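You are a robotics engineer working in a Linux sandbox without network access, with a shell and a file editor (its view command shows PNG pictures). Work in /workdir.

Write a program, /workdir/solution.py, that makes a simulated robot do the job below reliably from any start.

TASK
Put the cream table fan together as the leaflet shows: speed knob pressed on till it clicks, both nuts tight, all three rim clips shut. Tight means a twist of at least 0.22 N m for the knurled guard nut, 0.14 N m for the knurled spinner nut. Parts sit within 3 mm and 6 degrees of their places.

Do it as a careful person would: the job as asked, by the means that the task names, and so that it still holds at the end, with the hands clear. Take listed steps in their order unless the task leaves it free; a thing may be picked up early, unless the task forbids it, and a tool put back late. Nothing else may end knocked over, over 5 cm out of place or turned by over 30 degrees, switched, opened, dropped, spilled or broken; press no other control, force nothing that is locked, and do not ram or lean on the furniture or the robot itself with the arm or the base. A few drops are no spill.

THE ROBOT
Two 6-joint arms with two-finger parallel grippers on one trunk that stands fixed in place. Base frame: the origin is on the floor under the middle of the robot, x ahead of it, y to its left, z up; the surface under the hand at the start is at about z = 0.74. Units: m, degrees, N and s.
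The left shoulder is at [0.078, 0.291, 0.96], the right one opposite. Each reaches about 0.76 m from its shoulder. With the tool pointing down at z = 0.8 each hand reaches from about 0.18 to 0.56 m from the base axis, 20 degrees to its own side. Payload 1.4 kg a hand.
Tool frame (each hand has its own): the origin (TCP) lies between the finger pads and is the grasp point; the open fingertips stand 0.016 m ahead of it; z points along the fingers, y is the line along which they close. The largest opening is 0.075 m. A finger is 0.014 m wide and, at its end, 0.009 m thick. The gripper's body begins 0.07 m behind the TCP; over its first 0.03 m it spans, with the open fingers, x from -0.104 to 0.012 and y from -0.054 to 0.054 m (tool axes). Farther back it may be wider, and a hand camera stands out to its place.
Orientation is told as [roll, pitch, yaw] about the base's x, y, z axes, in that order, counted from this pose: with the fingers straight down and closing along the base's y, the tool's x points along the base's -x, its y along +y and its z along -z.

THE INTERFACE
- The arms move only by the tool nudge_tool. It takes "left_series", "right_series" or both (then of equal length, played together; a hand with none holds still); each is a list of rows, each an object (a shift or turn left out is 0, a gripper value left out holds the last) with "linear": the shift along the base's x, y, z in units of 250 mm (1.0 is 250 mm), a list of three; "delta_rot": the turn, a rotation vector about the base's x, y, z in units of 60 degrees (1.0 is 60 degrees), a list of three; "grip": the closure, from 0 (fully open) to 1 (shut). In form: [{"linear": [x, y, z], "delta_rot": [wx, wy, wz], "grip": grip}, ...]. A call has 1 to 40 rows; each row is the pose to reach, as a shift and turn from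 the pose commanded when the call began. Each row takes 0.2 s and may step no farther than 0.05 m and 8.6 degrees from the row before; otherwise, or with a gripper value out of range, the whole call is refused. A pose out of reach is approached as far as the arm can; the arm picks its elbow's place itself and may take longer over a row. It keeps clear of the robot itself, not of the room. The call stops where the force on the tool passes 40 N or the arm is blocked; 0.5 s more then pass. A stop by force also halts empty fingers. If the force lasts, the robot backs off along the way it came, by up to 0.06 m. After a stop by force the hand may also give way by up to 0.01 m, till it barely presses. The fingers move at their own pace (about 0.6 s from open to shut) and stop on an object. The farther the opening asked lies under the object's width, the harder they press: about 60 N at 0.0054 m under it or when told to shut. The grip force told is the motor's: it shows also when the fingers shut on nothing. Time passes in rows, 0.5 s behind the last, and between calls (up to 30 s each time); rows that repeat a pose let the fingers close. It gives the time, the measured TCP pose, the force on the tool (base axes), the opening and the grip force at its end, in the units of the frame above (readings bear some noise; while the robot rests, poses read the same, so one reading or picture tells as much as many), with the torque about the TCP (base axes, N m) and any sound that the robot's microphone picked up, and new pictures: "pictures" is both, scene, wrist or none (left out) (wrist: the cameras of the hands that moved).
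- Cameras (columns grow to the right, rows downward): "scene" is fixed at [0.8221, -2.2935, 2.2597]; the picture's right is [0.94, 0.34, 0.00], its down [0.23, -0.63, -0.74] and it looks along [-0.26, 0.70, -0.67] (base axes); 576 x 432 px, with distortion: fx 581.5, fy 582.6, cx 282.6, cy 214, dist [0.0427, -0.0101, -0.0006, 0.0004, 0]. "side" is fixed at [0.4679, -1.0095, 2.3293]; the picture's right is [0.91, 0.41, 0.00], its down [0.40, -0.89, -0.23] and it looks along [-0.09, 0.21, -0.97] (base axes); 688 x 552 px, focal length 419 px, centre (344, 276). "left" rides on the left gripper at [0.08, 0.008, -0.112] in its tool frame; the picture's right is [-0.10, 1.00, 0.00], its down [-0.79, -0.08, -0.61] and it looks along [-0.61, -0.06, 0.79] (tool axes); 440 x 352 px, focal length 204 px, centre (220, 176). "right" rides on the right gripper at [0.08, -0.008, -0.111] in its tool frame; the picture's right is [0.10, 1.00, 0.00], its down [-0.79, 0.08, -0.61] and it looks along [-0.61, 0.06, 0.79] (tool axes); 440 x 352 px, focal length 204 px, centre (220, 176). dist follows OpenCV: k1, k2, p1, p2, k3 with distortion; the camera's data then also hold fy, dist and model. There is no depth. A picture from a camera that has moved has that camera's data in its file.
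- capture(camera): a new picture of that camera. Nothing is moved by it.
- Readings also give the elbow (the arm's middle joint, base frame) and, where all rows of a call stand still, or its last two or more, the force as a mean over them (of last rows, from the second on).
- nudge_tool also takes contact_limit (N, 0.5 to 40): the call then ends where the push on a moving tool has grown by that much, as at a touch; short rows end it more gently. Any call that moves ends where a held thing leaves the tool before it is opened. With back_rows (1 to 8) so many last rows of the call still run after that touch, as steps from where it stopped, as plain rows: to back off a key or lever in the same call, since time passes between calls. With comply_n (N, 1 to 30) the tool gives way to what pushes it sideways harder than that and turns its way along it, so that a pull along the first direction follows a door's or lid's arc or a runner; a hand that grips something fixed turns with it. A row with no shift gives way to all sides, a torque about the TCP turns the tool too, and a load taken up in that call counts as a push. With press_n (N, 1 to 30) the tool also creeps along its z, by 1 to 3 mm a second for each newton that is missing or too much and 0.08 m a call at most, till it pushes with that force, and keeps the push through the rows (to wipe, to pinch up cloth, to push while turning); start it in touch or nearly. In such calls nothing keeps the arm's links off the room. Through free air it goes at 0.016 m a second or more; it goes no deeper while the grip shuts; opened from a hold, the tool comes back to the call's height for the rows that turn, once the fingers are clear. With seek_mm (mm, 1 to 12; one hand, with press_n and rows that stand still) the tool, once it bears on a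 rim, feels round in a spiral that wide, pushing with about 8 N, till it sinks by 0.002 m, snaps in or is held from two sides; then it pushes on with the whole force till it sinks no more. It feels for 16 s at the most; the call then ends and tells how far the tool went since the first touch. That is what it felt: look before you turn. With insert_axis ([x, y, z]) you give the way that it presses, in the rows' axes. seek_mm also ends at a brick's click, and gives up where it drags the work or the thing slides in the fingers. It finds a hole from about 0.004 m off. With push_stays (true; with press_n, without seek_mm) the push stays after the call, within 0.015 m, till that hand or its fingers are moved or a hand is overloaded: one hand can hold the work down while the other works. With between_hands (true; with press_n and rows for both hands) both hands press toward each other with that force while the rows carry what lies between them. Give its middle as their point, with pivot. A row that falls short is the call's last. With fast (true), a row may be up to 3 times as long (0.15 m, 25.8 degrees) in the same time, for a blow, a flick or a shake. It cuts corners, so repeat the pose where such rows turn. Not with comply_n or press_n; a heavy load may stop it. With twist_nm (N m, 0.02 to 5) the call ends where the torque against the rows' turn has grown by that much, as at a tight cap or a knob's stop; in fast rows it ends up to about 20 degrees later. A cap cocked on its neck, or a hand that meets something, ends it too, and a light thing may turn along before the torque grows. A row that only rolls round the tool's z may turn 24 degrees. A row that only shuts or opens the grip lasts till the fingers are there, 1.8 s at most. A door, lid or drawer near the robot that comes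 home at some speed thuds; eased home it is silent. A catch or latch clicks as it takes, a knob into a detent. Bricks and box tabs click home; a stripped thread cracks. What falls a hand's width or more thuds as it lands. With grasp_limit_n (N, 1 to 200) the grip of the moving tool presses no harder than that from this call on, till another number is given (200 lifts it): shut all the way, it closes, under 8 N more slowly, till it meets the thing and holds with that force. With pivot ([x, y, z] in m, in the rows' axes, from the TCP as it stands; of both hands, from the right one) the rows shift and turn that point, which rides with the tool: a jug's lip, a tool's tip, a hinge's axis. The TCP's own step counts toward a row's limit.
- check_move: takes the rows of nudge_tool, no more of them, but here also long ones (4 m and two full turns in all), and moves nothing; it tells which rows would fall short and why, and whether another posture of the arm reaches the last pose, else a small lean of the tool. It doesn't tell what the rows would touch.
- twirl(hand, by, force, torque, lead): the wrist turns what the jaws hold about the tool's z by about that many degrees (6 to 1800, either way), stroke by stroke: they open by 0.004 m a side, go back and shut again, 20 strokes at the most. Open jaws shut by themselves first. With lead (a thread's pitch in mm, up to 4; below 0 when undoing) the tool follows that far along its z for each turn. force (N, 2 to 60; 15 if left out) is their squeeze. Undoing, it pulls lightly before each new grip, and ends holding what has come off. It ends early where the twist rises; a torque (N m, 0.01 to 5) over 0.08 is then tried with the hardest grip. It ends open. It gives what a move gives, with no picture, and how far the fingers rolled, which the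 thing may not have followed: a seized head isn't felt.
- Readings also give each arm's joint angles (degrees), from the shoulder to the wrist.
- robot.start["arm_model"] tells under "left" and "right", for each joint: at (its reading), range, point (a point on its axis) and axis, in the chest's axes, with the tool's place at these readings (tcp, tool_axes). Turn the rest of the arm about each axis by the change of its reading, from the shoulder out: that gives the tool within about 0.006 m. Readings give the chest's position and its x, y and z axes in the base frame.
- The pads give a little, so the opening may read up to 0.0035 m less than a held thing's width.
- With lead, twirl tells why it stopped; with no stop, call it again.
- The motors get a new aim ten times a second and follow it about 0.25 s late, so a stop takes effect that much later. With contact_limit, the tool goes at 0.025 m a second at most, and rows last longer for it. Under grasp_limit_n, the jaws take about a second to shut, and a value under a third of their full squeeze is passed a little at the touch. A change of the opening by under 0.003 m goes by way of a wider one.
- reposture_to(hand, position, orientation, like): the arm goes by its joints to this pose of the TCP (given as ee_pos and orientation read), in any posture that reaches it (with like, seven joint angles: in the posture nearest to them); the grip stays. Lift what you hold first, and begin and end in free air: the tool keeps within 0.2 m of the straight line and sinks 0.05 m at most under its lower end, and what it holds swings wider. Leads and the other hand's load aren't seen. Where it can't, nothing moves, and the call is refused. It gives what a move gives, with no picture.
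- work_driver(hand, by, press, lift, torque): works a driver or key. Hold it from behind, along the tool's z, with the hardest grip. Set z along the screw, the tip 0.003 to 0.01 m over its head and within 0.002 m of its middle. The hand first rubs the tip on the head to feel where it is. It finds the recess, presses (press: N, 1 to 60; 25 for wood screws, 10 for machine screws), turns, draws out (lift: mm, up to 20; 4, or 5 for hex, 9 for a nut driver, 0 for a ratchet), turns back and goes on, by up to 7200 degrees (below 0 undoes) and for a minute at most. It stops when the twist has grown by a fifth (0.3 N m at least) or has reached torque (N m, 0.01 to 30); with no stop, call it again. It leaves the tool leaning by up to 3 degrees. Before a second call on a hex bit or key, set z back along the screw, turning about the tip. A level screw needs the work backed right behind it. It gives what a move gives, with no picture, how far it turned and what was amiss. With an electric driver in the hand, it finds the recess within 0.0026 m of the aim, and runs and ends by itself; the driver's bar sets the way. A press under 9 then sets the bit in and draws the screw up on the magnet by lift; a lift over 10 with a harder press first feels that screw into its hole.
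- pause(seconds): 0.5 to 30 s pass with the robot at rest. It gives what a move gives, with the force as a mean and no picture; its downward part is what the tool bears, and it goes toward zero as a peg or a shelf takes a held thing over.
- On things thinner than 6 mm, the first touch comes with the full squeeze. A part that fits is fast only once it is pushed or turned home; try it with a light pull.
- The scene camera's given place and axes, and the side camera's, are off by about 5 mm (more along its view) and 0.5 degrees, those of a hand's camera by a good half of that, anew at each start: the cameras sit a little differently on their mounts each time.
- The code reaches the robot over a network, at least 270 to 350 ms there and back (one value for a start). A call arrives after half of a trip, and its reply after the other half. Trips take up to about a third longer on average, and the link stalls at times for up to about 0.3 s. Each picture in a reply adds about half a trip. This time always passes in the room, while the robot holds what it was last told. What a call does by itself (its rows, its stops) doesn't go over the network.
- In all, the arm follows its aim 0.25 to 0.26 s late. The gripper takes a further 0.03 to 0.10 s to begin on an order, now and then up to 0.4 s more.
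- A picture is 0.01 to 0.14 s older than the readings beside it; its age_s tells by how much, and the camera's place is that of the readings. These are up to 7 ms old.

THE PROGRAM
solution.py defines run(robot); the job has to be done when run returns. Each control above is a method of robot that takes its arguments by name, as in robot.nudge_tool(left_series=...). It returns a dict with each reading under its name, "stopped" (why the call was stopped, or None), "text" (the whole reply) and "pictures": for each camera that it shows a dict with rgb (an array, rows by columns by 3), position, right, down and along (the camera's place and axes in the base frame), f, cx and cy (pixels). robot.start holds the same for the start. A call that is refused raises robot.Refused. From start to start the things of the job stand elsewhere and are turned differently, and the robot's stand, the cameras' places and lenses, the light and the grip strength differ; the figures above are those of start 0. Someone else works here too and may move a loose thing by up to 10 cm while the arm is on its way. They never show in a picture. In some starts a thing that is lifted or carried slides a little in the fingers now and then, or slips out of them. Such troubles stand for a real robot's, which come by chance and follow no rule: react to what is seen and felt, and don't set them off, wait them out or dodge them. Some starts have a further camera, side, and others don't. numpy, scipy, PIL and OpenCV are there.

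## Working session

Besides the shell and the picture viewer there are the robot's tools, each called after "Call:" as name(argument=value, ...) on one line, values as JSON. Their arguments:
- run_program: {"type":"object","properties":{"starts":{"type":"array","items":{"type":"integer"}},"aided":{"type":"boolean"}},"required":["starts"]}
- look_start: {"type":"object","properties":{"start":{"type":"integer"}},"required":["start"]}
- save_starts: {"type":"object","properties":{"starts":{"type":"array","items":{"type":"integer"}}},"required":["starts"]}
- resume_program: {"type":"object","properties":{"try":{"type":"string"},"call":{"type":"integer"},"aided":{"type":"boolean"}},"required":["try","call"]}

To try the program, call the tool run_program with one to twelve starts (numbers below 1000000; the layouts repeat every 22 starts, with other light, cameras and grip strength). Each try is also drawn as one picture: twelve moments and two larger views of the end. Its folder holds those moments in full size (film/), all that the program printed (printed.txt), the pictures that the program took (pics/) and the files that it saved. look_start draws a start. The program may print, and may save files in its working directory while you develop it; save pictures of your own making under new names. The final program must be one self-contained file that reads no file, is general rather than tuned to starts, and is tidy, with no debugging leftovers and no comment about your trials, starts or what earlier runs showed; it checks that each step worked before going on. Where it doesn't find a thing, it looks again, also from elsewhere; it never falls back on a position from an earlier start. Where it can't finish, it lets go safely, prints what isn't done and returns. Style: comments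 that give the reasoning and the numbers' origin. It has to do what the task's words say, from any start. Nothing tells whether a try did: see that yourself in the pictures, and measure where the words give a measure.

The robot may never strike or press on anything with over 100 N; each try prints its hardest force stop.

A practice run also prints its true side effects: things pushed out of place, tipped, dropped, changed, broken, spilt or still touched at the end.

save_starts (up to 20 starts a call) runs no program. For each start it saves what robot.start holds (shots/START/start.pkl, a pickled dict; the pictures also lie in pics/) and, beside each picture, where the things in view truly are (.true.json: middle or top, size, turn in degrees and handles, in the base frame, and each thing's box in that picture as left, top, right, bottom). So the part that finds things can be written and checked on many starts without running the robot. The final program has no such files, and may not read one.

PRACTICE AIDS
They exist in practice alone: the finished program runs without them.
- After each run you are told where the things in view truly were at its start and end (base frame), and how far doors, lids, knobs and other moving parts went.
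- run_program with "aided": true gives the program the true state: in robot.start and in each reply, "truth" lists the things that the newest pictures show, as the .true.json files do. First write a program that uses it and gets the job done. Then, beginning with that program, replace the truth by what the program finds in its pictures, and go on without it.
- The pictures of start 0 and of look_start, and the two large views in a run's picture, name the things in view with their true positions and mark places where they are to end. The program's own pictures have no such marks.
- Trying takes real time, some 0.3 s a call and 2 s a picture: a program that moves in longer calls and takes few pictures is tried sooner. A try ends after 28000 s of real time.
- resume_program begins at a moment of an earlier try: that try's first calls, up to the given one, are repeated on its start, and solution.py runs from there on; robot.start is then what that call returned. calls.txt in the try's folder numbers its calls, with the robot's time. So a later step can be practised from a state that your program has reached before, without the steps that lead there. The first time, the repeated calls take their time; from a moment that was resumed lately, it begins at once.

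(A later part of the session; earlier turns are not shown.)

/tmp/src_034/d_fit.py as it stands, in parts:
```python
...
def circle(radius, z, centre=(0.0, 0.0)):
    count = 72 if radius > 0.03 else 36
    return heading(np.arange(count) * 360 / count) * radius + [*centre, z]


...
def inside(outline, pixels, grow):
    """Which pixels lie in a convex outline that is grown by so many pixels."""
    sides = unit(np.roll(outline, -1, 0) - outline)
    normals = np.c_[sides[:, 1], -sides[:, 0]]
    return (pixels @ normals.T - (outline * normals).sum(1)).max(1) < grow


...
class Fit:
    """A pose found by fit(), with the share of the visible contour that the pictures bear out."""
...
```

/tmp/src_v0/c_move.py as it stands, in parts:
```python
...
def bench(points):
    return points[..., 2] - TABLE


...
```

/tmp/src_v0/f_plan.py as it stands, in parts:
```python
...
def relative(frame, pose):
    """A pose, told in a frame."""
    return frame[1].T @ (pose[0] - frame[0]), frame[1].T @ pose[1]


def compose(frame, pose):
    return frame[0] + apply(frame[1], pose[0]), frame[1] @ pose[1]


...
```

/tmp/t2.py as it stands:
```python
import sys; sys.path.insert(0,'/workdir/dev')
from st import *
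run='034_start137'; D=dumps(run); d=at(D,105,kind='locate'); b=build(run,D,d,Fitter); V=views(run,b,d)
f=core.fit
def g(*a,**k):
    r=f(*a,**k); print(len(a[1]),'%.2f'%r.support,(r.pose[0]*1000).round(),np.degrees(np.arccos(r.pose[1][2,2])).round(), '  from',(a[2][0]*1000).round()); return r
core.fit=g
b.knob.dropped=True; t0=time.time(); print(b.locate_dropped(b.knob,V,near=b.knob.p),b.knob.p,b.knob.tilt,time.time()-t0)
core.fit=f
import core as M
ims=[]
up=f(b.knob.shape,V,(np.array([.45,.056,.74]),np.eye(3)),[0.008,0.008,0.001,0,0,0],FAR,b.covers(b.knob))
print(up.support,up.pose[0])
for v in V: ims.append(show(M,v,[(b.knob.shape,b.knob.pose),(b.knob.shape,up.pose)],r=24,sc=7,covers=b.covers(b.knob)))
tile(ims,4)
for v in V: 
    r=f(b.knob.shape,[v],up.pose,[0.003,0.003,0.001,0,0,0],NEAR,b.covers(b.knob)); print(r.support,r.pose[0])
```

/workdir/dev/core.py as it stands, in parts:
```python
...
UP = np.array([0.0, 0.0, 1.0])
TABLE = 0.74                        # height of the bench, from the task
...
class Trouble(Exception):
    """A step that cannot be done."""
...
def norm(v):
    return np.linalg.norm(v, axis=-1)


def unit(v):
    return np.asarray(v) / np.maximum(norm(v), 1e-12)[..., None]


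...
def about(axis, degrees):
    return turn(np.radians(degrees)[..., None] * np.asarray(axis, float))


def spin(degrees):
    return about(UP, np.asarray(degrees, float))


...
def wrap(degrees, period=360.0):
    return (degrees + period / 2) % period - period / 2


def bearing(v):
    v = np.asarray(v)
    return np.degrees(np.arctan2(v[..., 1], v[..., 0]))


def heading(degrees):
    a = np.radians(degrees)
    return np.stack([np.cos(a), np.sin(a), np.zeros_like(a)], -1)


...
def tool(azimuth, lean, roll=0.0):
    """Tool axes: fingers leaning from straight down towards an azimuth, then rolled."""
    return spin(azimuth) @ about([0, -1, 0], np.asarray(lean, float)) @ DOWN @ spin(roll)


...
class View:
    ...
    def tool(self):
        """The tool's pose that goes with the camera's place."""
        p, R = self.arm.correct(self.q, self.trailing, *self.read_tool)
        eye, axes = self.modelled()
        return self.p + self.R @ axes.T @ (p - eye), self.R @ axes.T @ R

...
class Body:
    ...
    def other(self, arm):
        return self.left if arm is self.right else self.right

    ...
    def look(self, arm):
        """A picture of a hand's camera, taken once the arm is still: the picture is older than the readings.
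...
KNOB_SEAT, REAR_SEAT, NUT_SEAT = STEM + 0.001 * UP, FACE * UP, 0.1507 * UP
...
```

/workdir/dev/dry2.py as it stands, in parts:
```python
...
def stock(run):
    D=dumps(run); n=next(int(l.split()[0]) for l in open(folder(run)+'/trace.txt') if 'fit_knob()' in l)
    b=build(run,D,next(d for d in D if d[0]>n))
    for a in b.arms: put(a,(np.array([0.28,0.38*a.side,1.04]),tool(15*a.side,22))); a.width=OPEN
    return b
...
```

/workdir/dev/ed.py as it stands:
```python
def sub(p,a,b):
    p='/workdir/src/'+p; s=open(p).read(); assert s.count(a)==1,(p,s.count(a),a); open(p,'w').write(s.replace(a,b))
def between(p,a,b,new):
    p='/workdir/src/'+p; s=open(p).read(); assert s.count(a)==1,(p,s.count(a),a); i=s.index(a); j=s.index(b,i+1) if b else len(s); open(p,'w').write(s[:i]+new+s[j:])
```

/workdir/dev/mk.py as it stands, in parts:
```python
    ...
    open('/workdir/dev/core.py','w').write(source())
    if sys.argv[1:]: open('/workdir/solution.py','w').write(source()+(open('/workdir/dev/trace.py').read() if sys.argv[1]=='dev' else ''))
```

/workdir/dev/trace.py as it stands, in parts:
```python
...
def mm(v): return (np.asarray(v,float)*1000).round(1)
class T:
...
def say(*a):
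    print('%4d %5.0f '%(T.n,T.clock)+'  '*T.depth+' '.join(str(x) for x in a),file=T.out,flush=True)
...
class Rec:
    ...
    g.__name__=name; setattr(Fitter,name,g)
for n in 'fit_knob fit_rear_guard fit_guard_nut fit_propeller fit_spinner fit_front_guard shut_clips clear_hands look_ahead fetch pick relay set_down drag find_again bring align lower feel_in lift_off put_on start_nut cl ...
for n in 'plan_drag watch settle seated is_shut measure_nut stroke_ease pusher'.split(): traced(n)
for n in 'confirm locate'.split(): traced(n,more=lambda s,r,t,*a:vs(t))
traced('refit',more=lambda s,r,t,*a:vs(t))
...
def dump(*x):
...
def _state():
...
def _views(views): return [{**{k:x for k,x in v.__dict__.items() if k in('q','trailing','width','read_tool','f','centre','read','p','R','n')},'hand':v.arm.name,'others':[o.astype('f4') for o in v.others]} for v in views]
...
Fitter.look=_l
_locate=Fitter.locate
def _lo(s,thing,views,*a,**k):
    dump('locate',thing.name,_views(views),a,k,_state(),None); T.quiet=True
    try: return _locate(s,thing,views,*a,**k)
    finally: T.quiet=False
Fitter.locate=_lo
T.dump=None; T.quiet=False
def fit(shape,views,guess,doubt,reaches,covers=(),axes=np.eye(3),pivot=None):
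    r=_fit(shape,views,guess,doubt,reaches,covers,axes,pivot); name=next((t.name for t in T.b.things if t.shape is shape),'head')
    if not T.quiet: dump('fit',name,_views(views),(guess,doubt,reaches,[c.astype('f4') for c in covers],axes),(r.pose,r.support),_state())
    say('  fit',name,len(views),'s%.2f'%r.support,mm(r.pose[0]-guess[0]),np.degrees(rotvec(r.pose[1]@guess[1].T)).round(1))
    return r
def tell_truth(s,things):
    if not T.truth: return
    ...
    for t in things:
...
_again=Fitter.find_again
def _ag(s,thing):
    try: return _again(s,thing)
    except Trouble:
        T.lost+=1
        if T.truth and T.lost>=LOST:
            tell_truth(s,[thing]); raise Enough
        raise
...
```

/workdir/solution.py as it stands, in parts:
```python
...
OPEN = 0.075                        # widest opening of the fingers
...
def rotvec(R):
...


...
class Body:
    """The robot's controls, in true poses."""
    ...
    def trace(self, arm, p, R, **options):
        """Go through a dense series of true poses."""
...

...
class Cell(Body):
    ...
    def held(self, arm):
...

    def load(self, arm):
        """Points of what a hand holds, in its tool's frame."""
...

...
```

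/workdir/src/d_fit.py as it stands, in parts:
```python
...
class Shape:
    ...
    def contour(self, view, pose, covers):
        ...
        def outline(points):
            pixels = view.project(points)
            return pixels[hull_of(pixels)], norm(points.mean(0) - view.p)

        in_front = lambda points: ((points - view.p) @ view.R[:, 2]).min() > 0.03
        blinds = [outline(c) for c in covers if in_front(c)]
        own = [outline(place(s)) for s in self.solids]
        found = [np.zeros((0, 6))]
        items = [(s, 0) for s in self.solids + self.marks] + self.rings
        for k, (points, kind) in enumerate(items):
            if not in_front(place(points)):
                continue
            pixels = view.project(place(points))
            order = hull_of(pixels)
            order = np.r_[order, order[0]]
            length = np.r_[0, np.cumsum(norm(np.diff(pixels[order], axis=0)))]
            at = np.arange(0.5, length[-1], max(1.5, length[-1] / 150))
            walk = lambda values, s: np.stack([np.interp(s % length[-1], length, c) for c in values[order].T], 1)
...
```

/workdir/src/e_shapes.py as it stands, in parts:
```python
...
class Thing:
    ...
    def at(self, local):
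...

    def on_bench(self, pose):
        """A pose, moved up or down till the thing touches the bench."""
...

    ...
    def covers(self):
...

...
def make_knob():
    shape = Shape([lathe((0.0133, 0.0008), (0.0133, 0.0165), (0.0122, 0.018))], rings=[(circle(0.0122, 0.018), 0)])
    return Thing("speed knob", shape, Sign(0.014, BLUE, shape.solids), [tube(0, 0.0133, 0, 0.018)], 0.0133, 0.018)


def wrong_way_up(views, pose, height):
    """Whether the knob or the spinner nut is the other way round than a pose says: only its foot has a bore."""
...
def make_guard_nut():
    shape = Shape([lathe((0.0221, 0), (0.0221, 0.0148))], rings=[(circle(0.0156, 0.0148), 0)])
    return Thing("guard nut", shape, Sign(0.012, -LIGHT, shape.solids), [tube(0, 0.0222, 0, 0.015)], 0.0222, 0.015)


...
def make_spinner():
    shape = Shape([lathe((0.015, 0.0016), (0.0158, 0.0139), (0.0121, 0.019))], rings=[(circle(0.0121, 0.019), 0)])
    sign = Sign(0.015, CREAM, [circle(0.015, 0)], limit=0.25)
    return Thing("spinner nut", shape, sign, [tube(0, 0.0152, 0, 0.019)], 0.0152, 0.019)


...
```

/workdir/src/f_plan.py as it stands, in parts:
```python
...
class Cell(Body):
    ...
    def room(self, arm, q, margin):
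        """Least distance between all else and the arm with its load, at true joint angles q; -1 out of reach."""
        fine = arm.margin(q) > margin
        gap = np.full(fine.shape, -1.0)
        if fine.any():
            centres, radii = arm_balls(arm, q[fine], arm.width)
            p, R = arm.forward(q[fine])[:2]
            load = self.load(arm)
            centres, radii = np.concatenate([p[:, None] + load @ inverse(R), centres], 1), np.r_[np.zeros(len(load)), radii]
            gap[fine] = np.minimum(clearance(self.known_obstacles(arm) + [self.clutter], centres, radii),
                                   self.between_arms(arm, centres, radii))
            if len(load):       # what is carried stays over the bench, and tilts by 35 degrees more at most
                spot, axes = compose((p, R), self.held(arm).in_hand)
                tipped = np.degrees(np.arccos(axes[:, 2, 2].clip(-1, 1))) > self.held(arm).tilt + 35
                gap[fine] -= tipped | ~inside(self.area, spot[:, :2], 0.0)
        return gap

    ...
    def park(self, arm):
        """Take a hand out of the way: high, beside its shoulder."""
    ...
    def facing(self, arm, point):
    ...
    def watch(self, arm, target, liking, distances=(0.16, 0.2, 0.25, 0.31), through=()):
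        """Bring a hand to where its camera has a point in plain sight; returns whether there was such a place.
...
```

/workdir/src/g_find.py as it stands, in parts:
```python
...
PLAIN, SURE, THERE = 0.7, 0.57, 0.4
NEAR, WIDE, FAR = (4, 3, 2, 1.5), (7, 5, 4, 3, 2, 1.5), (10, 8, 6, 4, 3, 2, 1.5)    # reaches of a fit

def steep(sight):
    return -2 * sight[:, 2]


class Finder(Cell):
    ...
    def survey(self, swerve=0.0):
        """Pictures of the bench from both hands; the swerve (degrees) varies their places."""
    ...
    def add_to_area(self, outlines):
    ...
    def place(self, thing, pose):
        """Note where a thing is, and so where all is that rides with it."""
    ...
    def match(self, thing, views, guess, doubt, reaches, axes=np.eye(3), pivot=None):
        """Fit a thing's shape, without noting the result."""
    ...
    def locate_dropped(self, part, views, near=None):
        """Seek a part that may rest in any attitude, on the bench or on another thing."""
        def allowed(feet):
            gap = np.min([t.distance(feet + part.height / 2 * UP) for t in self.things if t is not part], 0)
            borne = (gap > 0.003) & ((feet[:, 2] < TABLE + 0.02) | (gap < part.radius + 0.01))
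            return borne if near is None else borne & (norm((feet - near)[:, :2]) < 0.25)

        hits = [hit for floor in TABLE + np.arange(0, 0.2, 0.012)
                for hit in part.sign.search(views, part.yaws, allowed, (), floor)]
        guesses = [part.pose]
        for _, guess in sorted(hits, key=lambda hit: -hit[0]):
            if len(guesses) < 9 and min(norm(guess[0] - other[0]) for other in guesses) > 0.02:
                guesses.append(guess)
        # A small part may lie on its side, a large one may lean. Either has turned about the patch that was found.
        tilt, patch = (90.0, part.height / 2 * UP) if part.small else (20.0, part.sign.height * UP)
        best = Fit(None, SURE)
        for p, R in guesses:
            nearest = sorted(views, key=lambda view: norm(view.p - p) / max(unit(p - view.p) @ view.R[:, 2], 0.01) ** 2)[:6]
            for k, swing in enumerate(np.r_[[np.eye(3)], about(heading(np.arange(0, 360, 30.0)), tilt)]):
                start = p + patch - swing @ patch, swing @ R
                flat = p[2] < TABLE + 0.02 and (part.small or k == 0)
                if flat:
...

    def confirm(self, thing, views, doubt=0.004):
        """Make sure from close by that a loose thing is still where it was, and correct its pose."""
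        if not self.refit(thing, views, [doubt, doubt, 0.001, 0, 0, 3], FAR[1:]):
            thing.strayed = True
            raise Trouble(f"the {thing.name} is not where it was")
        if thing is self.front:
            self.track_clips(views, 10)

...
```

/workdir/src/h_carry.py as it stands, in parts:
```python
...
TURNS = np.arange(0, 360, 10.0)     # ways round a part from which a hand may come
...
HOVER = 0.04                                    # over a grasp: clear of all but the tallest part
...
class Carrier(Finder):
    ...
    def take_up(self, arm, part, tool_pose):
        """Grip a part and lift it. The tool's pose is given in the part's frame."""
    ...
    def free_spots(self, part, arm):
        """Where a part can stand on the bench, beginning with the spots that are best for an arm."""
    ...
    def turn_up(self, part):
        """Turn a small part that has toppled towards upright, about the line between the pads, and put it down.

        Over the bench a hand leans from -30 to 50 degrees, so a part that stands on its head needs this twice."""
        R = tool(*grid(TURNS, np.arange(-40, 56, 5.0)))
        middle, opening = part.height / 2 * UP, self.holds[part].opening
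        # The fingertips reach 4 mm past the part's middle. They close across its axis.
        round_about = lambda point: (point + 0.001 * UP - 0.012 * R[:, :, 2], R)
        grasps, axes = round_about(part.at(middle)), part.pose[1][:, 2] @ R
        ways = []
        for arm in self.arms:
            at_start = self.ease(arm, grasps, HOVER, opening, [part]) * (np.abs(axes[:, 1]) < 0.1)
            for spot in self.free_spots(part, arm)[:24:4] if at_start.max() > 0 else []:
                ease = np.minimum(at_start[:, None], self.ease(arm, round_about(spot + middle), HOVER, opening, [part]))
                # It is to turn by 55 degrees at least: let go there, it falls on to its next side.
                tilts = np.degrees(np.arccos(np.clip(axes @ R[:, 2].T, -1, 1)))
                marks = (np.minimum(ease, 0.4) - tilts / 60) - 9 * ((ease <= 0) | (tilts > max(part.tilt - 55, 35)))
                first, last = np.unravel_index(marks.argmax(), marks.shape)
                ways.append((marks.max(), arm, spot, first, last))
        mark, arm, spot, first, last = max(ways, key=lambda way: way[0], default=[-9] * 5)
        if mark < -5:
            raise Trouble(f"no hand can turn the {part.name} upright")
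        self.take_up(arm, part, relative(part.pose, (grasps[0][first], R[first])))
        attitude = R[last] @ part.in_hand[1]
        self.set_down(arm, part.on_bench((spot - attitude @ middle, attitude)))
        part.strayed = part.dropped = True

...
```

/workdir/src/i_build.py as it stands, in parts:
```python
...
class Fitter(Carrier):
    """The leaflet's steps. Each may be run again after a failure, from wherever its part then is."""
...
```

View /workdir/pics/a.png

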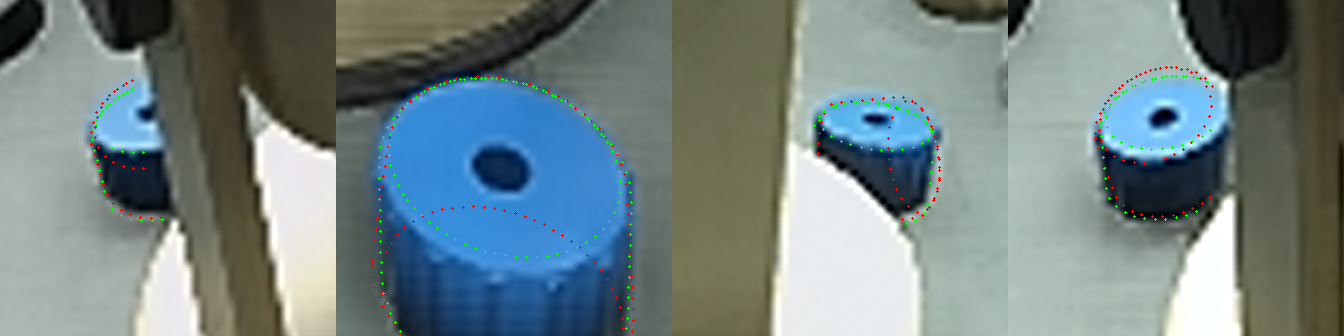

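```bash
cd /workdir; cat > /tmp/e1.py <<'EOF'
import sys
sys.path.insert(0,'dev')
from ed import *
sub('d_fit.py','''        items = [(s, 0) for s in self.solids + self.marks] + self.rings
''','''        # On a solid, a ring lies on the top or under the foot, and shows only from that side.
        eye = (view.p - pose[0]) @ pose[1]
        rings = [(ring, kind) for ring, kind in self.rings if not own or (eye[2] > ring[0, 2]) == (ring[0, 2] > 0)]
        items = [(s, 0) for s in self.solids + self.marks] + rings
''')
sub('e_shapes.py','rings=[(circle(0.0122, 0.018), 0)])','''
                  rings=[(circle(0.0122, 0.018), 0), (circle(0.0133, 0), 0)])''')
sub('e_shapes.py','rings=[(circle(0.0156, 0.0148), 0)])','rings=[(circle(0.0156, z), 0) for z in (0.0148, 0)])')
sub('e_shapes.py','rings=[(circle(0.0121, 0.019), 0)])','''
                  rings=[(circle(0.0121, 0.019), 0), (circle(0.015, 0), 0)])''')
between('g_find.py','''        # A small part may lie on its side, a large''','''    def confirm(''','''        # A small part may lie on its side or stand on its head, and a large one may lean.
        # Either has turned about the patch that was found.
        tilt, patch = (90.0, part.height / 2 * UP) if part.small else (20.0, part.sign.height * UP)
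        swings = [np.eye(3)] + [UPSIDE_DOWN] * part.small + list(about(heading(np.arange(0, 360, 30.0)), tilt))
        best = Fit(None, SURE)
        for p, R in guesses:
            nearest = sorted(views, key=lambda view: norm(view.p - p) / max(unit(p - view.p) @ view.R[:, 2], 0.01) ** 2)[:6]
            for k, swing in enumerate(swings):
                start = p + patch - swing @ patch, swing @ R
                if p[2] < TABLE + 0.02 and (part.small or k == 0):
                    found = self.match(part, nearest, part.on_bench(start), [0.008, 0.008, 0.001, 0, 0, 12], FAR, pivot=p + patch)
                else:       # with more freedom, a wrong pose gets more support
                    found = self.match(part, nearest, start, [0.008] * 3 + [12] * 3, FAR, pivot=p + patch)
                    found.support -= 0.05
                best = max(best, found, key=lambda f: f.support)
            if best.support > PLAIN:
                break
        pose = best.pose
        # The guard nut is the same on both sides.
        if pose and part.small and (pose[1][2, 2] < 0 if part is self.nut else wrong_way_up(views, pose, part.height)):
            pose = compose(pose, (part.height * UP, UPSIDE_DOWN))
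        return self.accept(part, views, pose)

    def accept(self, thing, views, pose):
        """Note a pose that an outline has given, if any, with the turn that it leaves open; returns whether it could."""
        turned = 0.0
        if pose and thing.turn_in:
            turned = thing.turn_in(views, pose, np.arange(-8.0, thing.period + 8), self.covers(thing))
        if not pose or turned is None:
            return False
        self.place(thing, (pose[0], pose[1] @ spin(turned)))
        return True

    def views_round(self, thing):
        """Pictures of a thing's place from four sides."""
        views = []
        for arm in self.arms:
            self.park(self.other(arm))
            for side in (1, -1):
                across = side * heading(self.facing(arm, thing.p) + 90)
                if self.watch(arm, thing.p, lambda sight: steep(sight) + sight @ across, (0.25, 0.31), [thing]):
                    views.append(self.look(arm))
        self.park(self.right)
        return views

    def find_again(self, thing):
        """Look for a thing round its last place, and failing that all over the bench."""
        last, dropped, views = thing.p, thing.dropped, self.views_round(thing)
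        locate = self.locate_dropped if dropped else self.locate
        if not (views and locate(thing, views, near=last)) and not locate(thing, views + self.survey()):
            thing.dropped = thing is not self.fan       # it may have been knocked over
            raise Trouble(f"the {thing.name} is not to be seen")
        if dropped and norm(thing.p - last) > 0.04:     # it takes a plain sight to tell how it lies
            locate(thing, self.views_round(thing) or views, near=thing.p)
        self.add_to_area([circle(0.012, 0, thing.p[:2])])

''')
sub('g_find.py','''        guesses = [part.pose]
''','''        guesses = [(part.at(part.height / 2 * UP) - part.height / 2 * UP, spin(part.yaw))]
''')
sub('g_find.py','''

def steep(''','''UPSIDE_DOWN = np.diag([1.0, -1.0, -1.0])


def steep(''')
between('h_carry.py','''        Over the bench a hand leans from -30''','''        self.take_up(arm, part, relative(''','''        Let go within 45 degrees of upright, it falls on its foot. Where the hand cannot lean so far, it lays the
        part on its side such that it can the next time."""
        azimuths, leans = np.meshgrid(TURNS, np.arange(-40, 56, 5.0), indexing="ij")
        R, middle, opening = tool(azimuths, leans), part.height / 2 * UP, self.holds[part].opening
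        round_about = lambda point: (point + 0.001 * UP - 0.012 * R[..., 2], R)     # the fingertips reach 4 mm past it
        grasps, axis = round_about(part.at(middle)), part.pose[1][:, 2] @ R
        pitch = np.degrees(np.arctan2(-axis[..., 0], -axis[..., 2]))     # the part's tilt in an upright hand
        ways = []
        for arm in self.arms:
            at_start = self.ease(arm, grasps, HOVER, opening, [part]) * (np.abs(axis[..., 1]) < 0.1)
            for spot in self.free_spots(part, arm)[:40:4] if at_start.max() > 0 else []:
                at_end = self.ease(arm, round_about(spot + middle), HOVER, opening, [part]).clip(None, 0.4)
                for first in zip(*np.nonzero(at_start > 0)):
                    tilt = wrap(pitch[first] - leans)
                    onward = np.where(tilt > 0, at_end[:, :7].max(1)[:, None], at_end[:, -5:].max(1)[:, None])
                    upright, lying = np.abs(tilt) < 41, (np.abs(np.abs(tilt) - 90) < 21) & (onward > 0)
                    ease = np.minimum(at_start[first], at_end)
                    marks = (ease > 0) * (ease + upright * (2 - np.abs(tilt) / 60) + lying * onward) * (upright | lying)
                    ways.append((marks.max(), arm, spot, first, np.unravel_index(marks.argmax(), marks.shape)))
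        mark, arm, spot, first, last = max(ways, key=lambda way: way[0], default=[0] * 5)
        if mark <= 0:
            raise Trouble(f"no hand can turn the {part.name} upright")
''')
sub('f_plan.py','~inside(self.area, spot[:, :2], 0.0)','~inside(self.area, spot[:, :2], 0.015)')
EOF
python3 /tmp/e1.py; export OMP_NUM_THREADS=1 OPENBLAS_NUM_THREADS=1; python3 dev/mk.py dev;  python3 /tmp/t2.py | sed -n 15,29p
cat > /tmp/t3.py <<'EOF'
import sys; sys.path.insert(0,'/workdir/dev')
from dry2 import *
for run in sys.argv[1:]:
  for name in ('knob','spinner'):
    for R0 in [about([1,0,0],180.)]+[about(heading(a),90.) for a in (0,60,90,150,180,270)]:
        b=stock(run); t=getattr(b,name); t.pose=t.on_bench((t.p,R0)); t0=time.time()
        if name=='spinner': b.place(b.rear,(b.fan.at(REAR_SEAT),b.fan.pose[1])); b.rear.on_fan=relative(b.fan.pose,b.rear.pose)
        def sd(arm,goal,f=b.set_down):
            tl=np.degrees(np.arccos(goal[1][2,2])); b.out+=' tilt %.0f'%tl; f(arm,goal); b.out+=' %s lean %.0f'%(arm.name,np.degrees(np.arccos(-arm.pose()[1][2,2])))
            if tl>45: t.pose=t.on_bench((t.p,about(heading(bearing(goal[1][:,2])+90),90.)))
        b.set_down=sd
        try:
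            for _ in range(4):
                if t.tilt>45: b.turn_up(t)
        except Trouble as e: b.out+=' !!! '+str(e)
        print(run,name,R0[:,2].round(1),b.out,'%.0fs'%(time.time()-t0),flush=True)
EOF
python3 /tmp/t3.py 034_start137 > /tmp/d1.txt & python3 /tmp/t3.py 038_start167; wait; cat /tmp/d1.txt
```

```text
4 0.68 [450.  56. 741.] 0.0   from [450.  57. 739.]
4 0.80 [450.  56. 758.] 180.0   from [450.  57. 758.]
4 0.50 [449.  65. 751.] 90.0   from [450.  66. 753.]
4 0.52 [443.  67. 750.] 90.0   from [446.  65. 752.]
4 0.50 [444.  59. 752.] 90.0   from [442.  62. 753.]
4 0.55 [442.  59. 751.] 90.0   from [441.  57. 753.]
4 0.68 [445.  51. 750.] 90.0   from [442.  53. 753.]
4 0.67 [445.  50. 750.] 90.0   from [446.  50. 752.]
4 0.52 [452.  48. 751.] 90.0   from [450.  48. 753.]
4 0.48 [454.  53. 752.] 90.0   from [455.  50. 753.]
4 0.51 [460.  51. 752.] 90.0   from [458.  53. 753.]
4 0.52 [459.  55. 751.] 90.0   from [459.  57. 752.]
4 0.61 [457.  62. 750.] 90.0   from [458.  62. 753.]
4 0.63 [457.  63. 750.] 90.0   from [455.  65. 753.]
True [0.45  0.056 0.758] 180.0 3.441561222076416
038_start167 knob [ 0. -0. -1.]  tilt 110> left lean 35 tilt 20> left lean 35 7s
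038_start167 knob [ 0. -1.  0.]  tilt 25> left lean 50 2s
038_start167 knob [ 0.9 -0.5  0. ]  tilt 110> left lean 5 tilt 20> left lean 35 7s
038_start167 knob [ 1. -0.  0.]  tilt 110> left lean 10 tilt 20> left lean 35 7s
038_start167 knob [0.5 0.9 0. ]  tilt 110> left lean 5 tilt 5> left lean 50 8s
038_start167 knob [0. 1. 0.]  tilt 105> left lean 5 tilt 5> left lean 50 8s
038_start167 knob [-1.  0.  0.]  tilt 40> left lean 35 2s
038_start167 spinner [ 0. -0. -1.]  !!! no hand can turn the spinner nut upright 3s
038_start167 spinner [ 0. -1.  0.]  tilt 110> left lean 5 tilt 10> right lean 35 7s
038_start167 spinner [ 0.9 -0.5  0. ]  tilt 110> left lean 0 tilt 10> right lean 35 7s
038_start167 spinner [ 1. -0.  0.]  tilt 110> left lean 10 tilt 10> right lean 35 7s
038_start167 spinner [0.5 0.9 0. ]  !!! no hand can turn the spinner nut upright 0s
038_start167 spinner [0. 1. 0.]  tilt 35> left lean 35 3s
038_start167 spinner [-1.  0.  0.]  tilt 25> left lean 35 3s
034_start137 knob [ 0. -0. -1.]  !!! no hand can turn the speed knob upright 3s
034_start137 knob [ 0. -1.  0.]  tilt 110> left lean 5 tilt 20> left lean 25 6s
034_start137 knob [ 0.9 -0.5  0. ]  tilt 110> left lean 10 tilt 15> left lean 50 5s
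034_start137 knob [ 1. -0.  0.]  tilt 110> left lean 10 tilt 15> left lean 50 6s
034_start137 knob [0.5 0.9 0. ]  tilt 30> left lean 50 2s
034_start137 knob [0. 1. 0.]  tilt 15> left lean 50 4s
034_start137 knob [-1.  0.  0.]  tilt 110> left lean 25 tilt 15> left lean 50 5s
034_start137 spinner [ 0. -0. -1.]  tilt 110> right lean 35 tilt 25> right lean 50 9s
034_start137 spinner [ 0. -1.  0.]  tilt 35> left lean 50 4s
034_start137 spinner [ 0.9 -0.5  0. ]  tilt 30> left lean 50 2s
034_start137 spinner [ 1. -0.  0.]  tilt 35> left lean 50 2s
034_start137 spinner [0.5 0.9 0. ]  tilt 35> left lean 50 4s
034_start137 spinner [0. 1. 0.]  tilt 5> left lean 35 4s
034_start137 spinner [-1.  0.  0.]  tilt 10> left lean 35 2s
```

```bash
cd /workdir; cat > /tmp/e1.py <<'EOF'
import sys
sys.path.insert(0,'dev')
from ed import *
between('h_carry.py','''                    onward = np.where(''','''                    ways.append((marks.max()''','''                    # With its top ahead, a part is next gripped with the fingers leaning back, else leaning far ahead.
                    onward = np.where(tilt > 0, at_end[:, :6].max(1)[:, None], at_end[:, -4:].max(1)[:, None])
                    tilt, ease = np.abs(tilt), np.minimum(at_start[first], at_end)
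                    rest = np.select([tilt < 41, onward <= 0, np.abs(tilt - 90) < 26, tilt > 160], [4 - tilt / 60, 0, 1 + onward, onward])
                    marks = (ease + rest) * (ease > 0) * (rest > 0)
''')
sub('h_carry.py','''Where the hand cannot lean so far, it lays the
        part on its side such that it can the next time."""''','''Where the hand cannot lean so far, it leaves the
        part on its side, or at worst on its head, such that it can go on from there."""''')
sub('i_build.py','''        for _ in range(4):
            if thing.strayed:''','''        for _ in range(5):
            if thing.strayed:''')
EOF
python3 /tmp/e1.py; export OMP_NUM_THREADS=1 OPENBLAS_NUM_THREADS=1
python3 - <<'EOF'
s=open('/workdir/dev/trace.py').read()
s=s.replace("turn_front push_clip rescue touch","turn_front push_clip turn_up touch")
s=s.replace("for n in 'confirm locate'.split()","for n in 'confirm locate locate_dropped'.split()")
s=s.replace("""_locate=Fitter.locate
def _lo(s,thing,views,*a,**k):
    dump('locate',thing.name,_views(views),a,k,_state(),None); T.quiet=True
    try: return _locate(s,thing,views,*a,**k)
    finally: T.quiet=False
Fitter.locate=_lo
""","""def _quiet(name):
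    f=getattr(Fitter,name)
    def g(s,thing,views,*a,**k):
        dump('locate',thing.name,_views(views),a,k,_state(),None); T.quiet=name
        try: return f(s,thing,views,*a,**k)
        finally: T.quiet=False
    setattr(Fitter,name,g)
_quiet('locate'); _quiet('locate_dropped')
""")
s=s.replace("""    say('  fit',name""","""    if T.quiet=='locate_dropped' and r.support<0.55: return r
    say('  fit',name""")
s=s.replace("""np.degrees(rotvec(r.pose[1]@guess[1].T)).round(1))""","""np.degrees(rotvec(r.pose[1]@guess[1].T)).round(1),*(['at',mm(r.pose[0]),r.pose[1][:,2].round(2)] if T.quiet=='locate_dropped' else []))""")
s=s.replace("""def _ag(s,thing):
    try: return _again(s,thing)
""","""def _ag(s,thing):
    try:
        _again(s,thing); say('FOUND',thing.name,mm(thing.at(thing.height/2*UP)),'tilt %.0f'%thing.tilt,'from fan',mm(relative(s.fan.pose,(thing.at(thing.height/2*UP),np.eye(3)))[0])); tell_truth(s,[thing])
""")
open('/workdir/dev/trace.py','w').write(s)
EOF
cat > dev/drops.py <<'EOF'

# ======== practice: let parts fall in mid-carry
_play=Body.play; _rec=Rec.__getattr__
T.drops={}; T.rowgrip=None; T.armed=False
def _dplay(s,arm,p,R,width=None,**o):
    part=s.held(arm)
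    if part and T.armed and T.drops.get(part.name) and len(p)>=8 and T.rng.uniform()<(0.85 if len(p)>14 else 0.3):
        T.drops[part.name]-=1; k=int(T.rng.integers(3,len(p)-3)); T.rowgrip=k,max(0,1-(arm.width+0.006)/OPEN); say('DROP',part.name,'row',k,'of',len(p))
        r=_play(s,arm,p[:k+3],R[:k+3]); say('DROPPED at',mm(part.p),r.get('heard')); T.armed=False
        return _play(s,arm,p[k+2:k+3],R[k+2:k+3],0.0) if part is not s.rear else r
    return _play(s,arm,p,R,width,**o)
Body.play=_dplay
def _drec(s,name):
    f=_rec(s,name)
    def g(**kw):
        if T.rowgrip and name=='nudge_tool':
            k,grip=T.rowgrip; T.rowgrip=None
            for row in (kw.get('left_series') or kw['right_series'])[k:]: row['grip']=grip
        return f(**kw)
    return g
Rec.__getattr__=_drec
_bring=Fitter.bring
def _db(s,*a):
    T.armed=True
    try: return _bring(s,*a)
    finally: T.armed=False
Fitter.bring=_db
_run2=run
def run(robot):
    seed=int(abs(robot.start['pictures']['scene']['position'][0])*1e5); T.rng=np.random.default_rng(seed)
    T.drops=PLAN(T.rng); print(T.drops); _run2(robot)
EOF
python3 dev/mk.py dev; cat dev/drops.py >> solution.py; cat >> solution.py <<'EOF'
def PLAN(r):
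    k=r.uniform()
    if k<0.35: return {'speed knob':2,'spinner nut':2}
    if k<0.65: return {'speed knob':1,'guard nut':2,'spinner nut':1}
    return {'speed knob':1,'rear guard':int(r.uniform()<0.5),'propeller':1,'front guard':1}
EOF
python3 -c "import solution"; python3 /tmp/t3.py 034_start137 > /tmp/d1.txt & python3 /tmp/t3.py 038_start167 | grep "0. -0. -1\|!!"; wait; grep "0. -0. -1\|!!" /tmp/d1.txt; python3 -c "
import pickle
for k in range(6): print(pickle.load(open(f'shots/{k}/start.pkl','rb'))['pictures']['scene']['position'])"
```

```text
038_start167 knob [ 0. -0. -1.]  tilt 110> left lean 35 tilt 20> left lean 35 7s
038_start167 spinner [ 0. -0. -1.]  tilt 115> left lean 15 tilt 20> left lean 35 7s
038_start167 spinner [0.5 0.9 0. ]  !!! no hand can turn the spinner nut upright 0s
034_start137 knob [ 0. -0. -1.]  tilt nan> left lean 10 3s
034_start137 spinner [ 0. -0. -1.]  tilt 115> right lean 25 tilt 20> right lean 50 10s
[ 0.8221 -2.2935  2.2597]
[ 1.0245 -1.3161  1.9713]
[ 1.1085 -2.1387  2.2935]
[ 0.6123 -2.4841  2.1954]
[ 0.7344 -2.0626  1.9142]
[ 1.5553 -1.0623  2.0749]/tmp/t3.py:9: RuntimeWarning: invalid value encountered in arccos
  tl=np.degrees(np.arccos(goal[1][2,2])); b.out+=' tilt %.0f'%tl; f(arm,goal); b.out+=' %s lean %.0f'%(arm.name,np.degrees(np.arccos(-arm.pose()[1][2,2])))
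```

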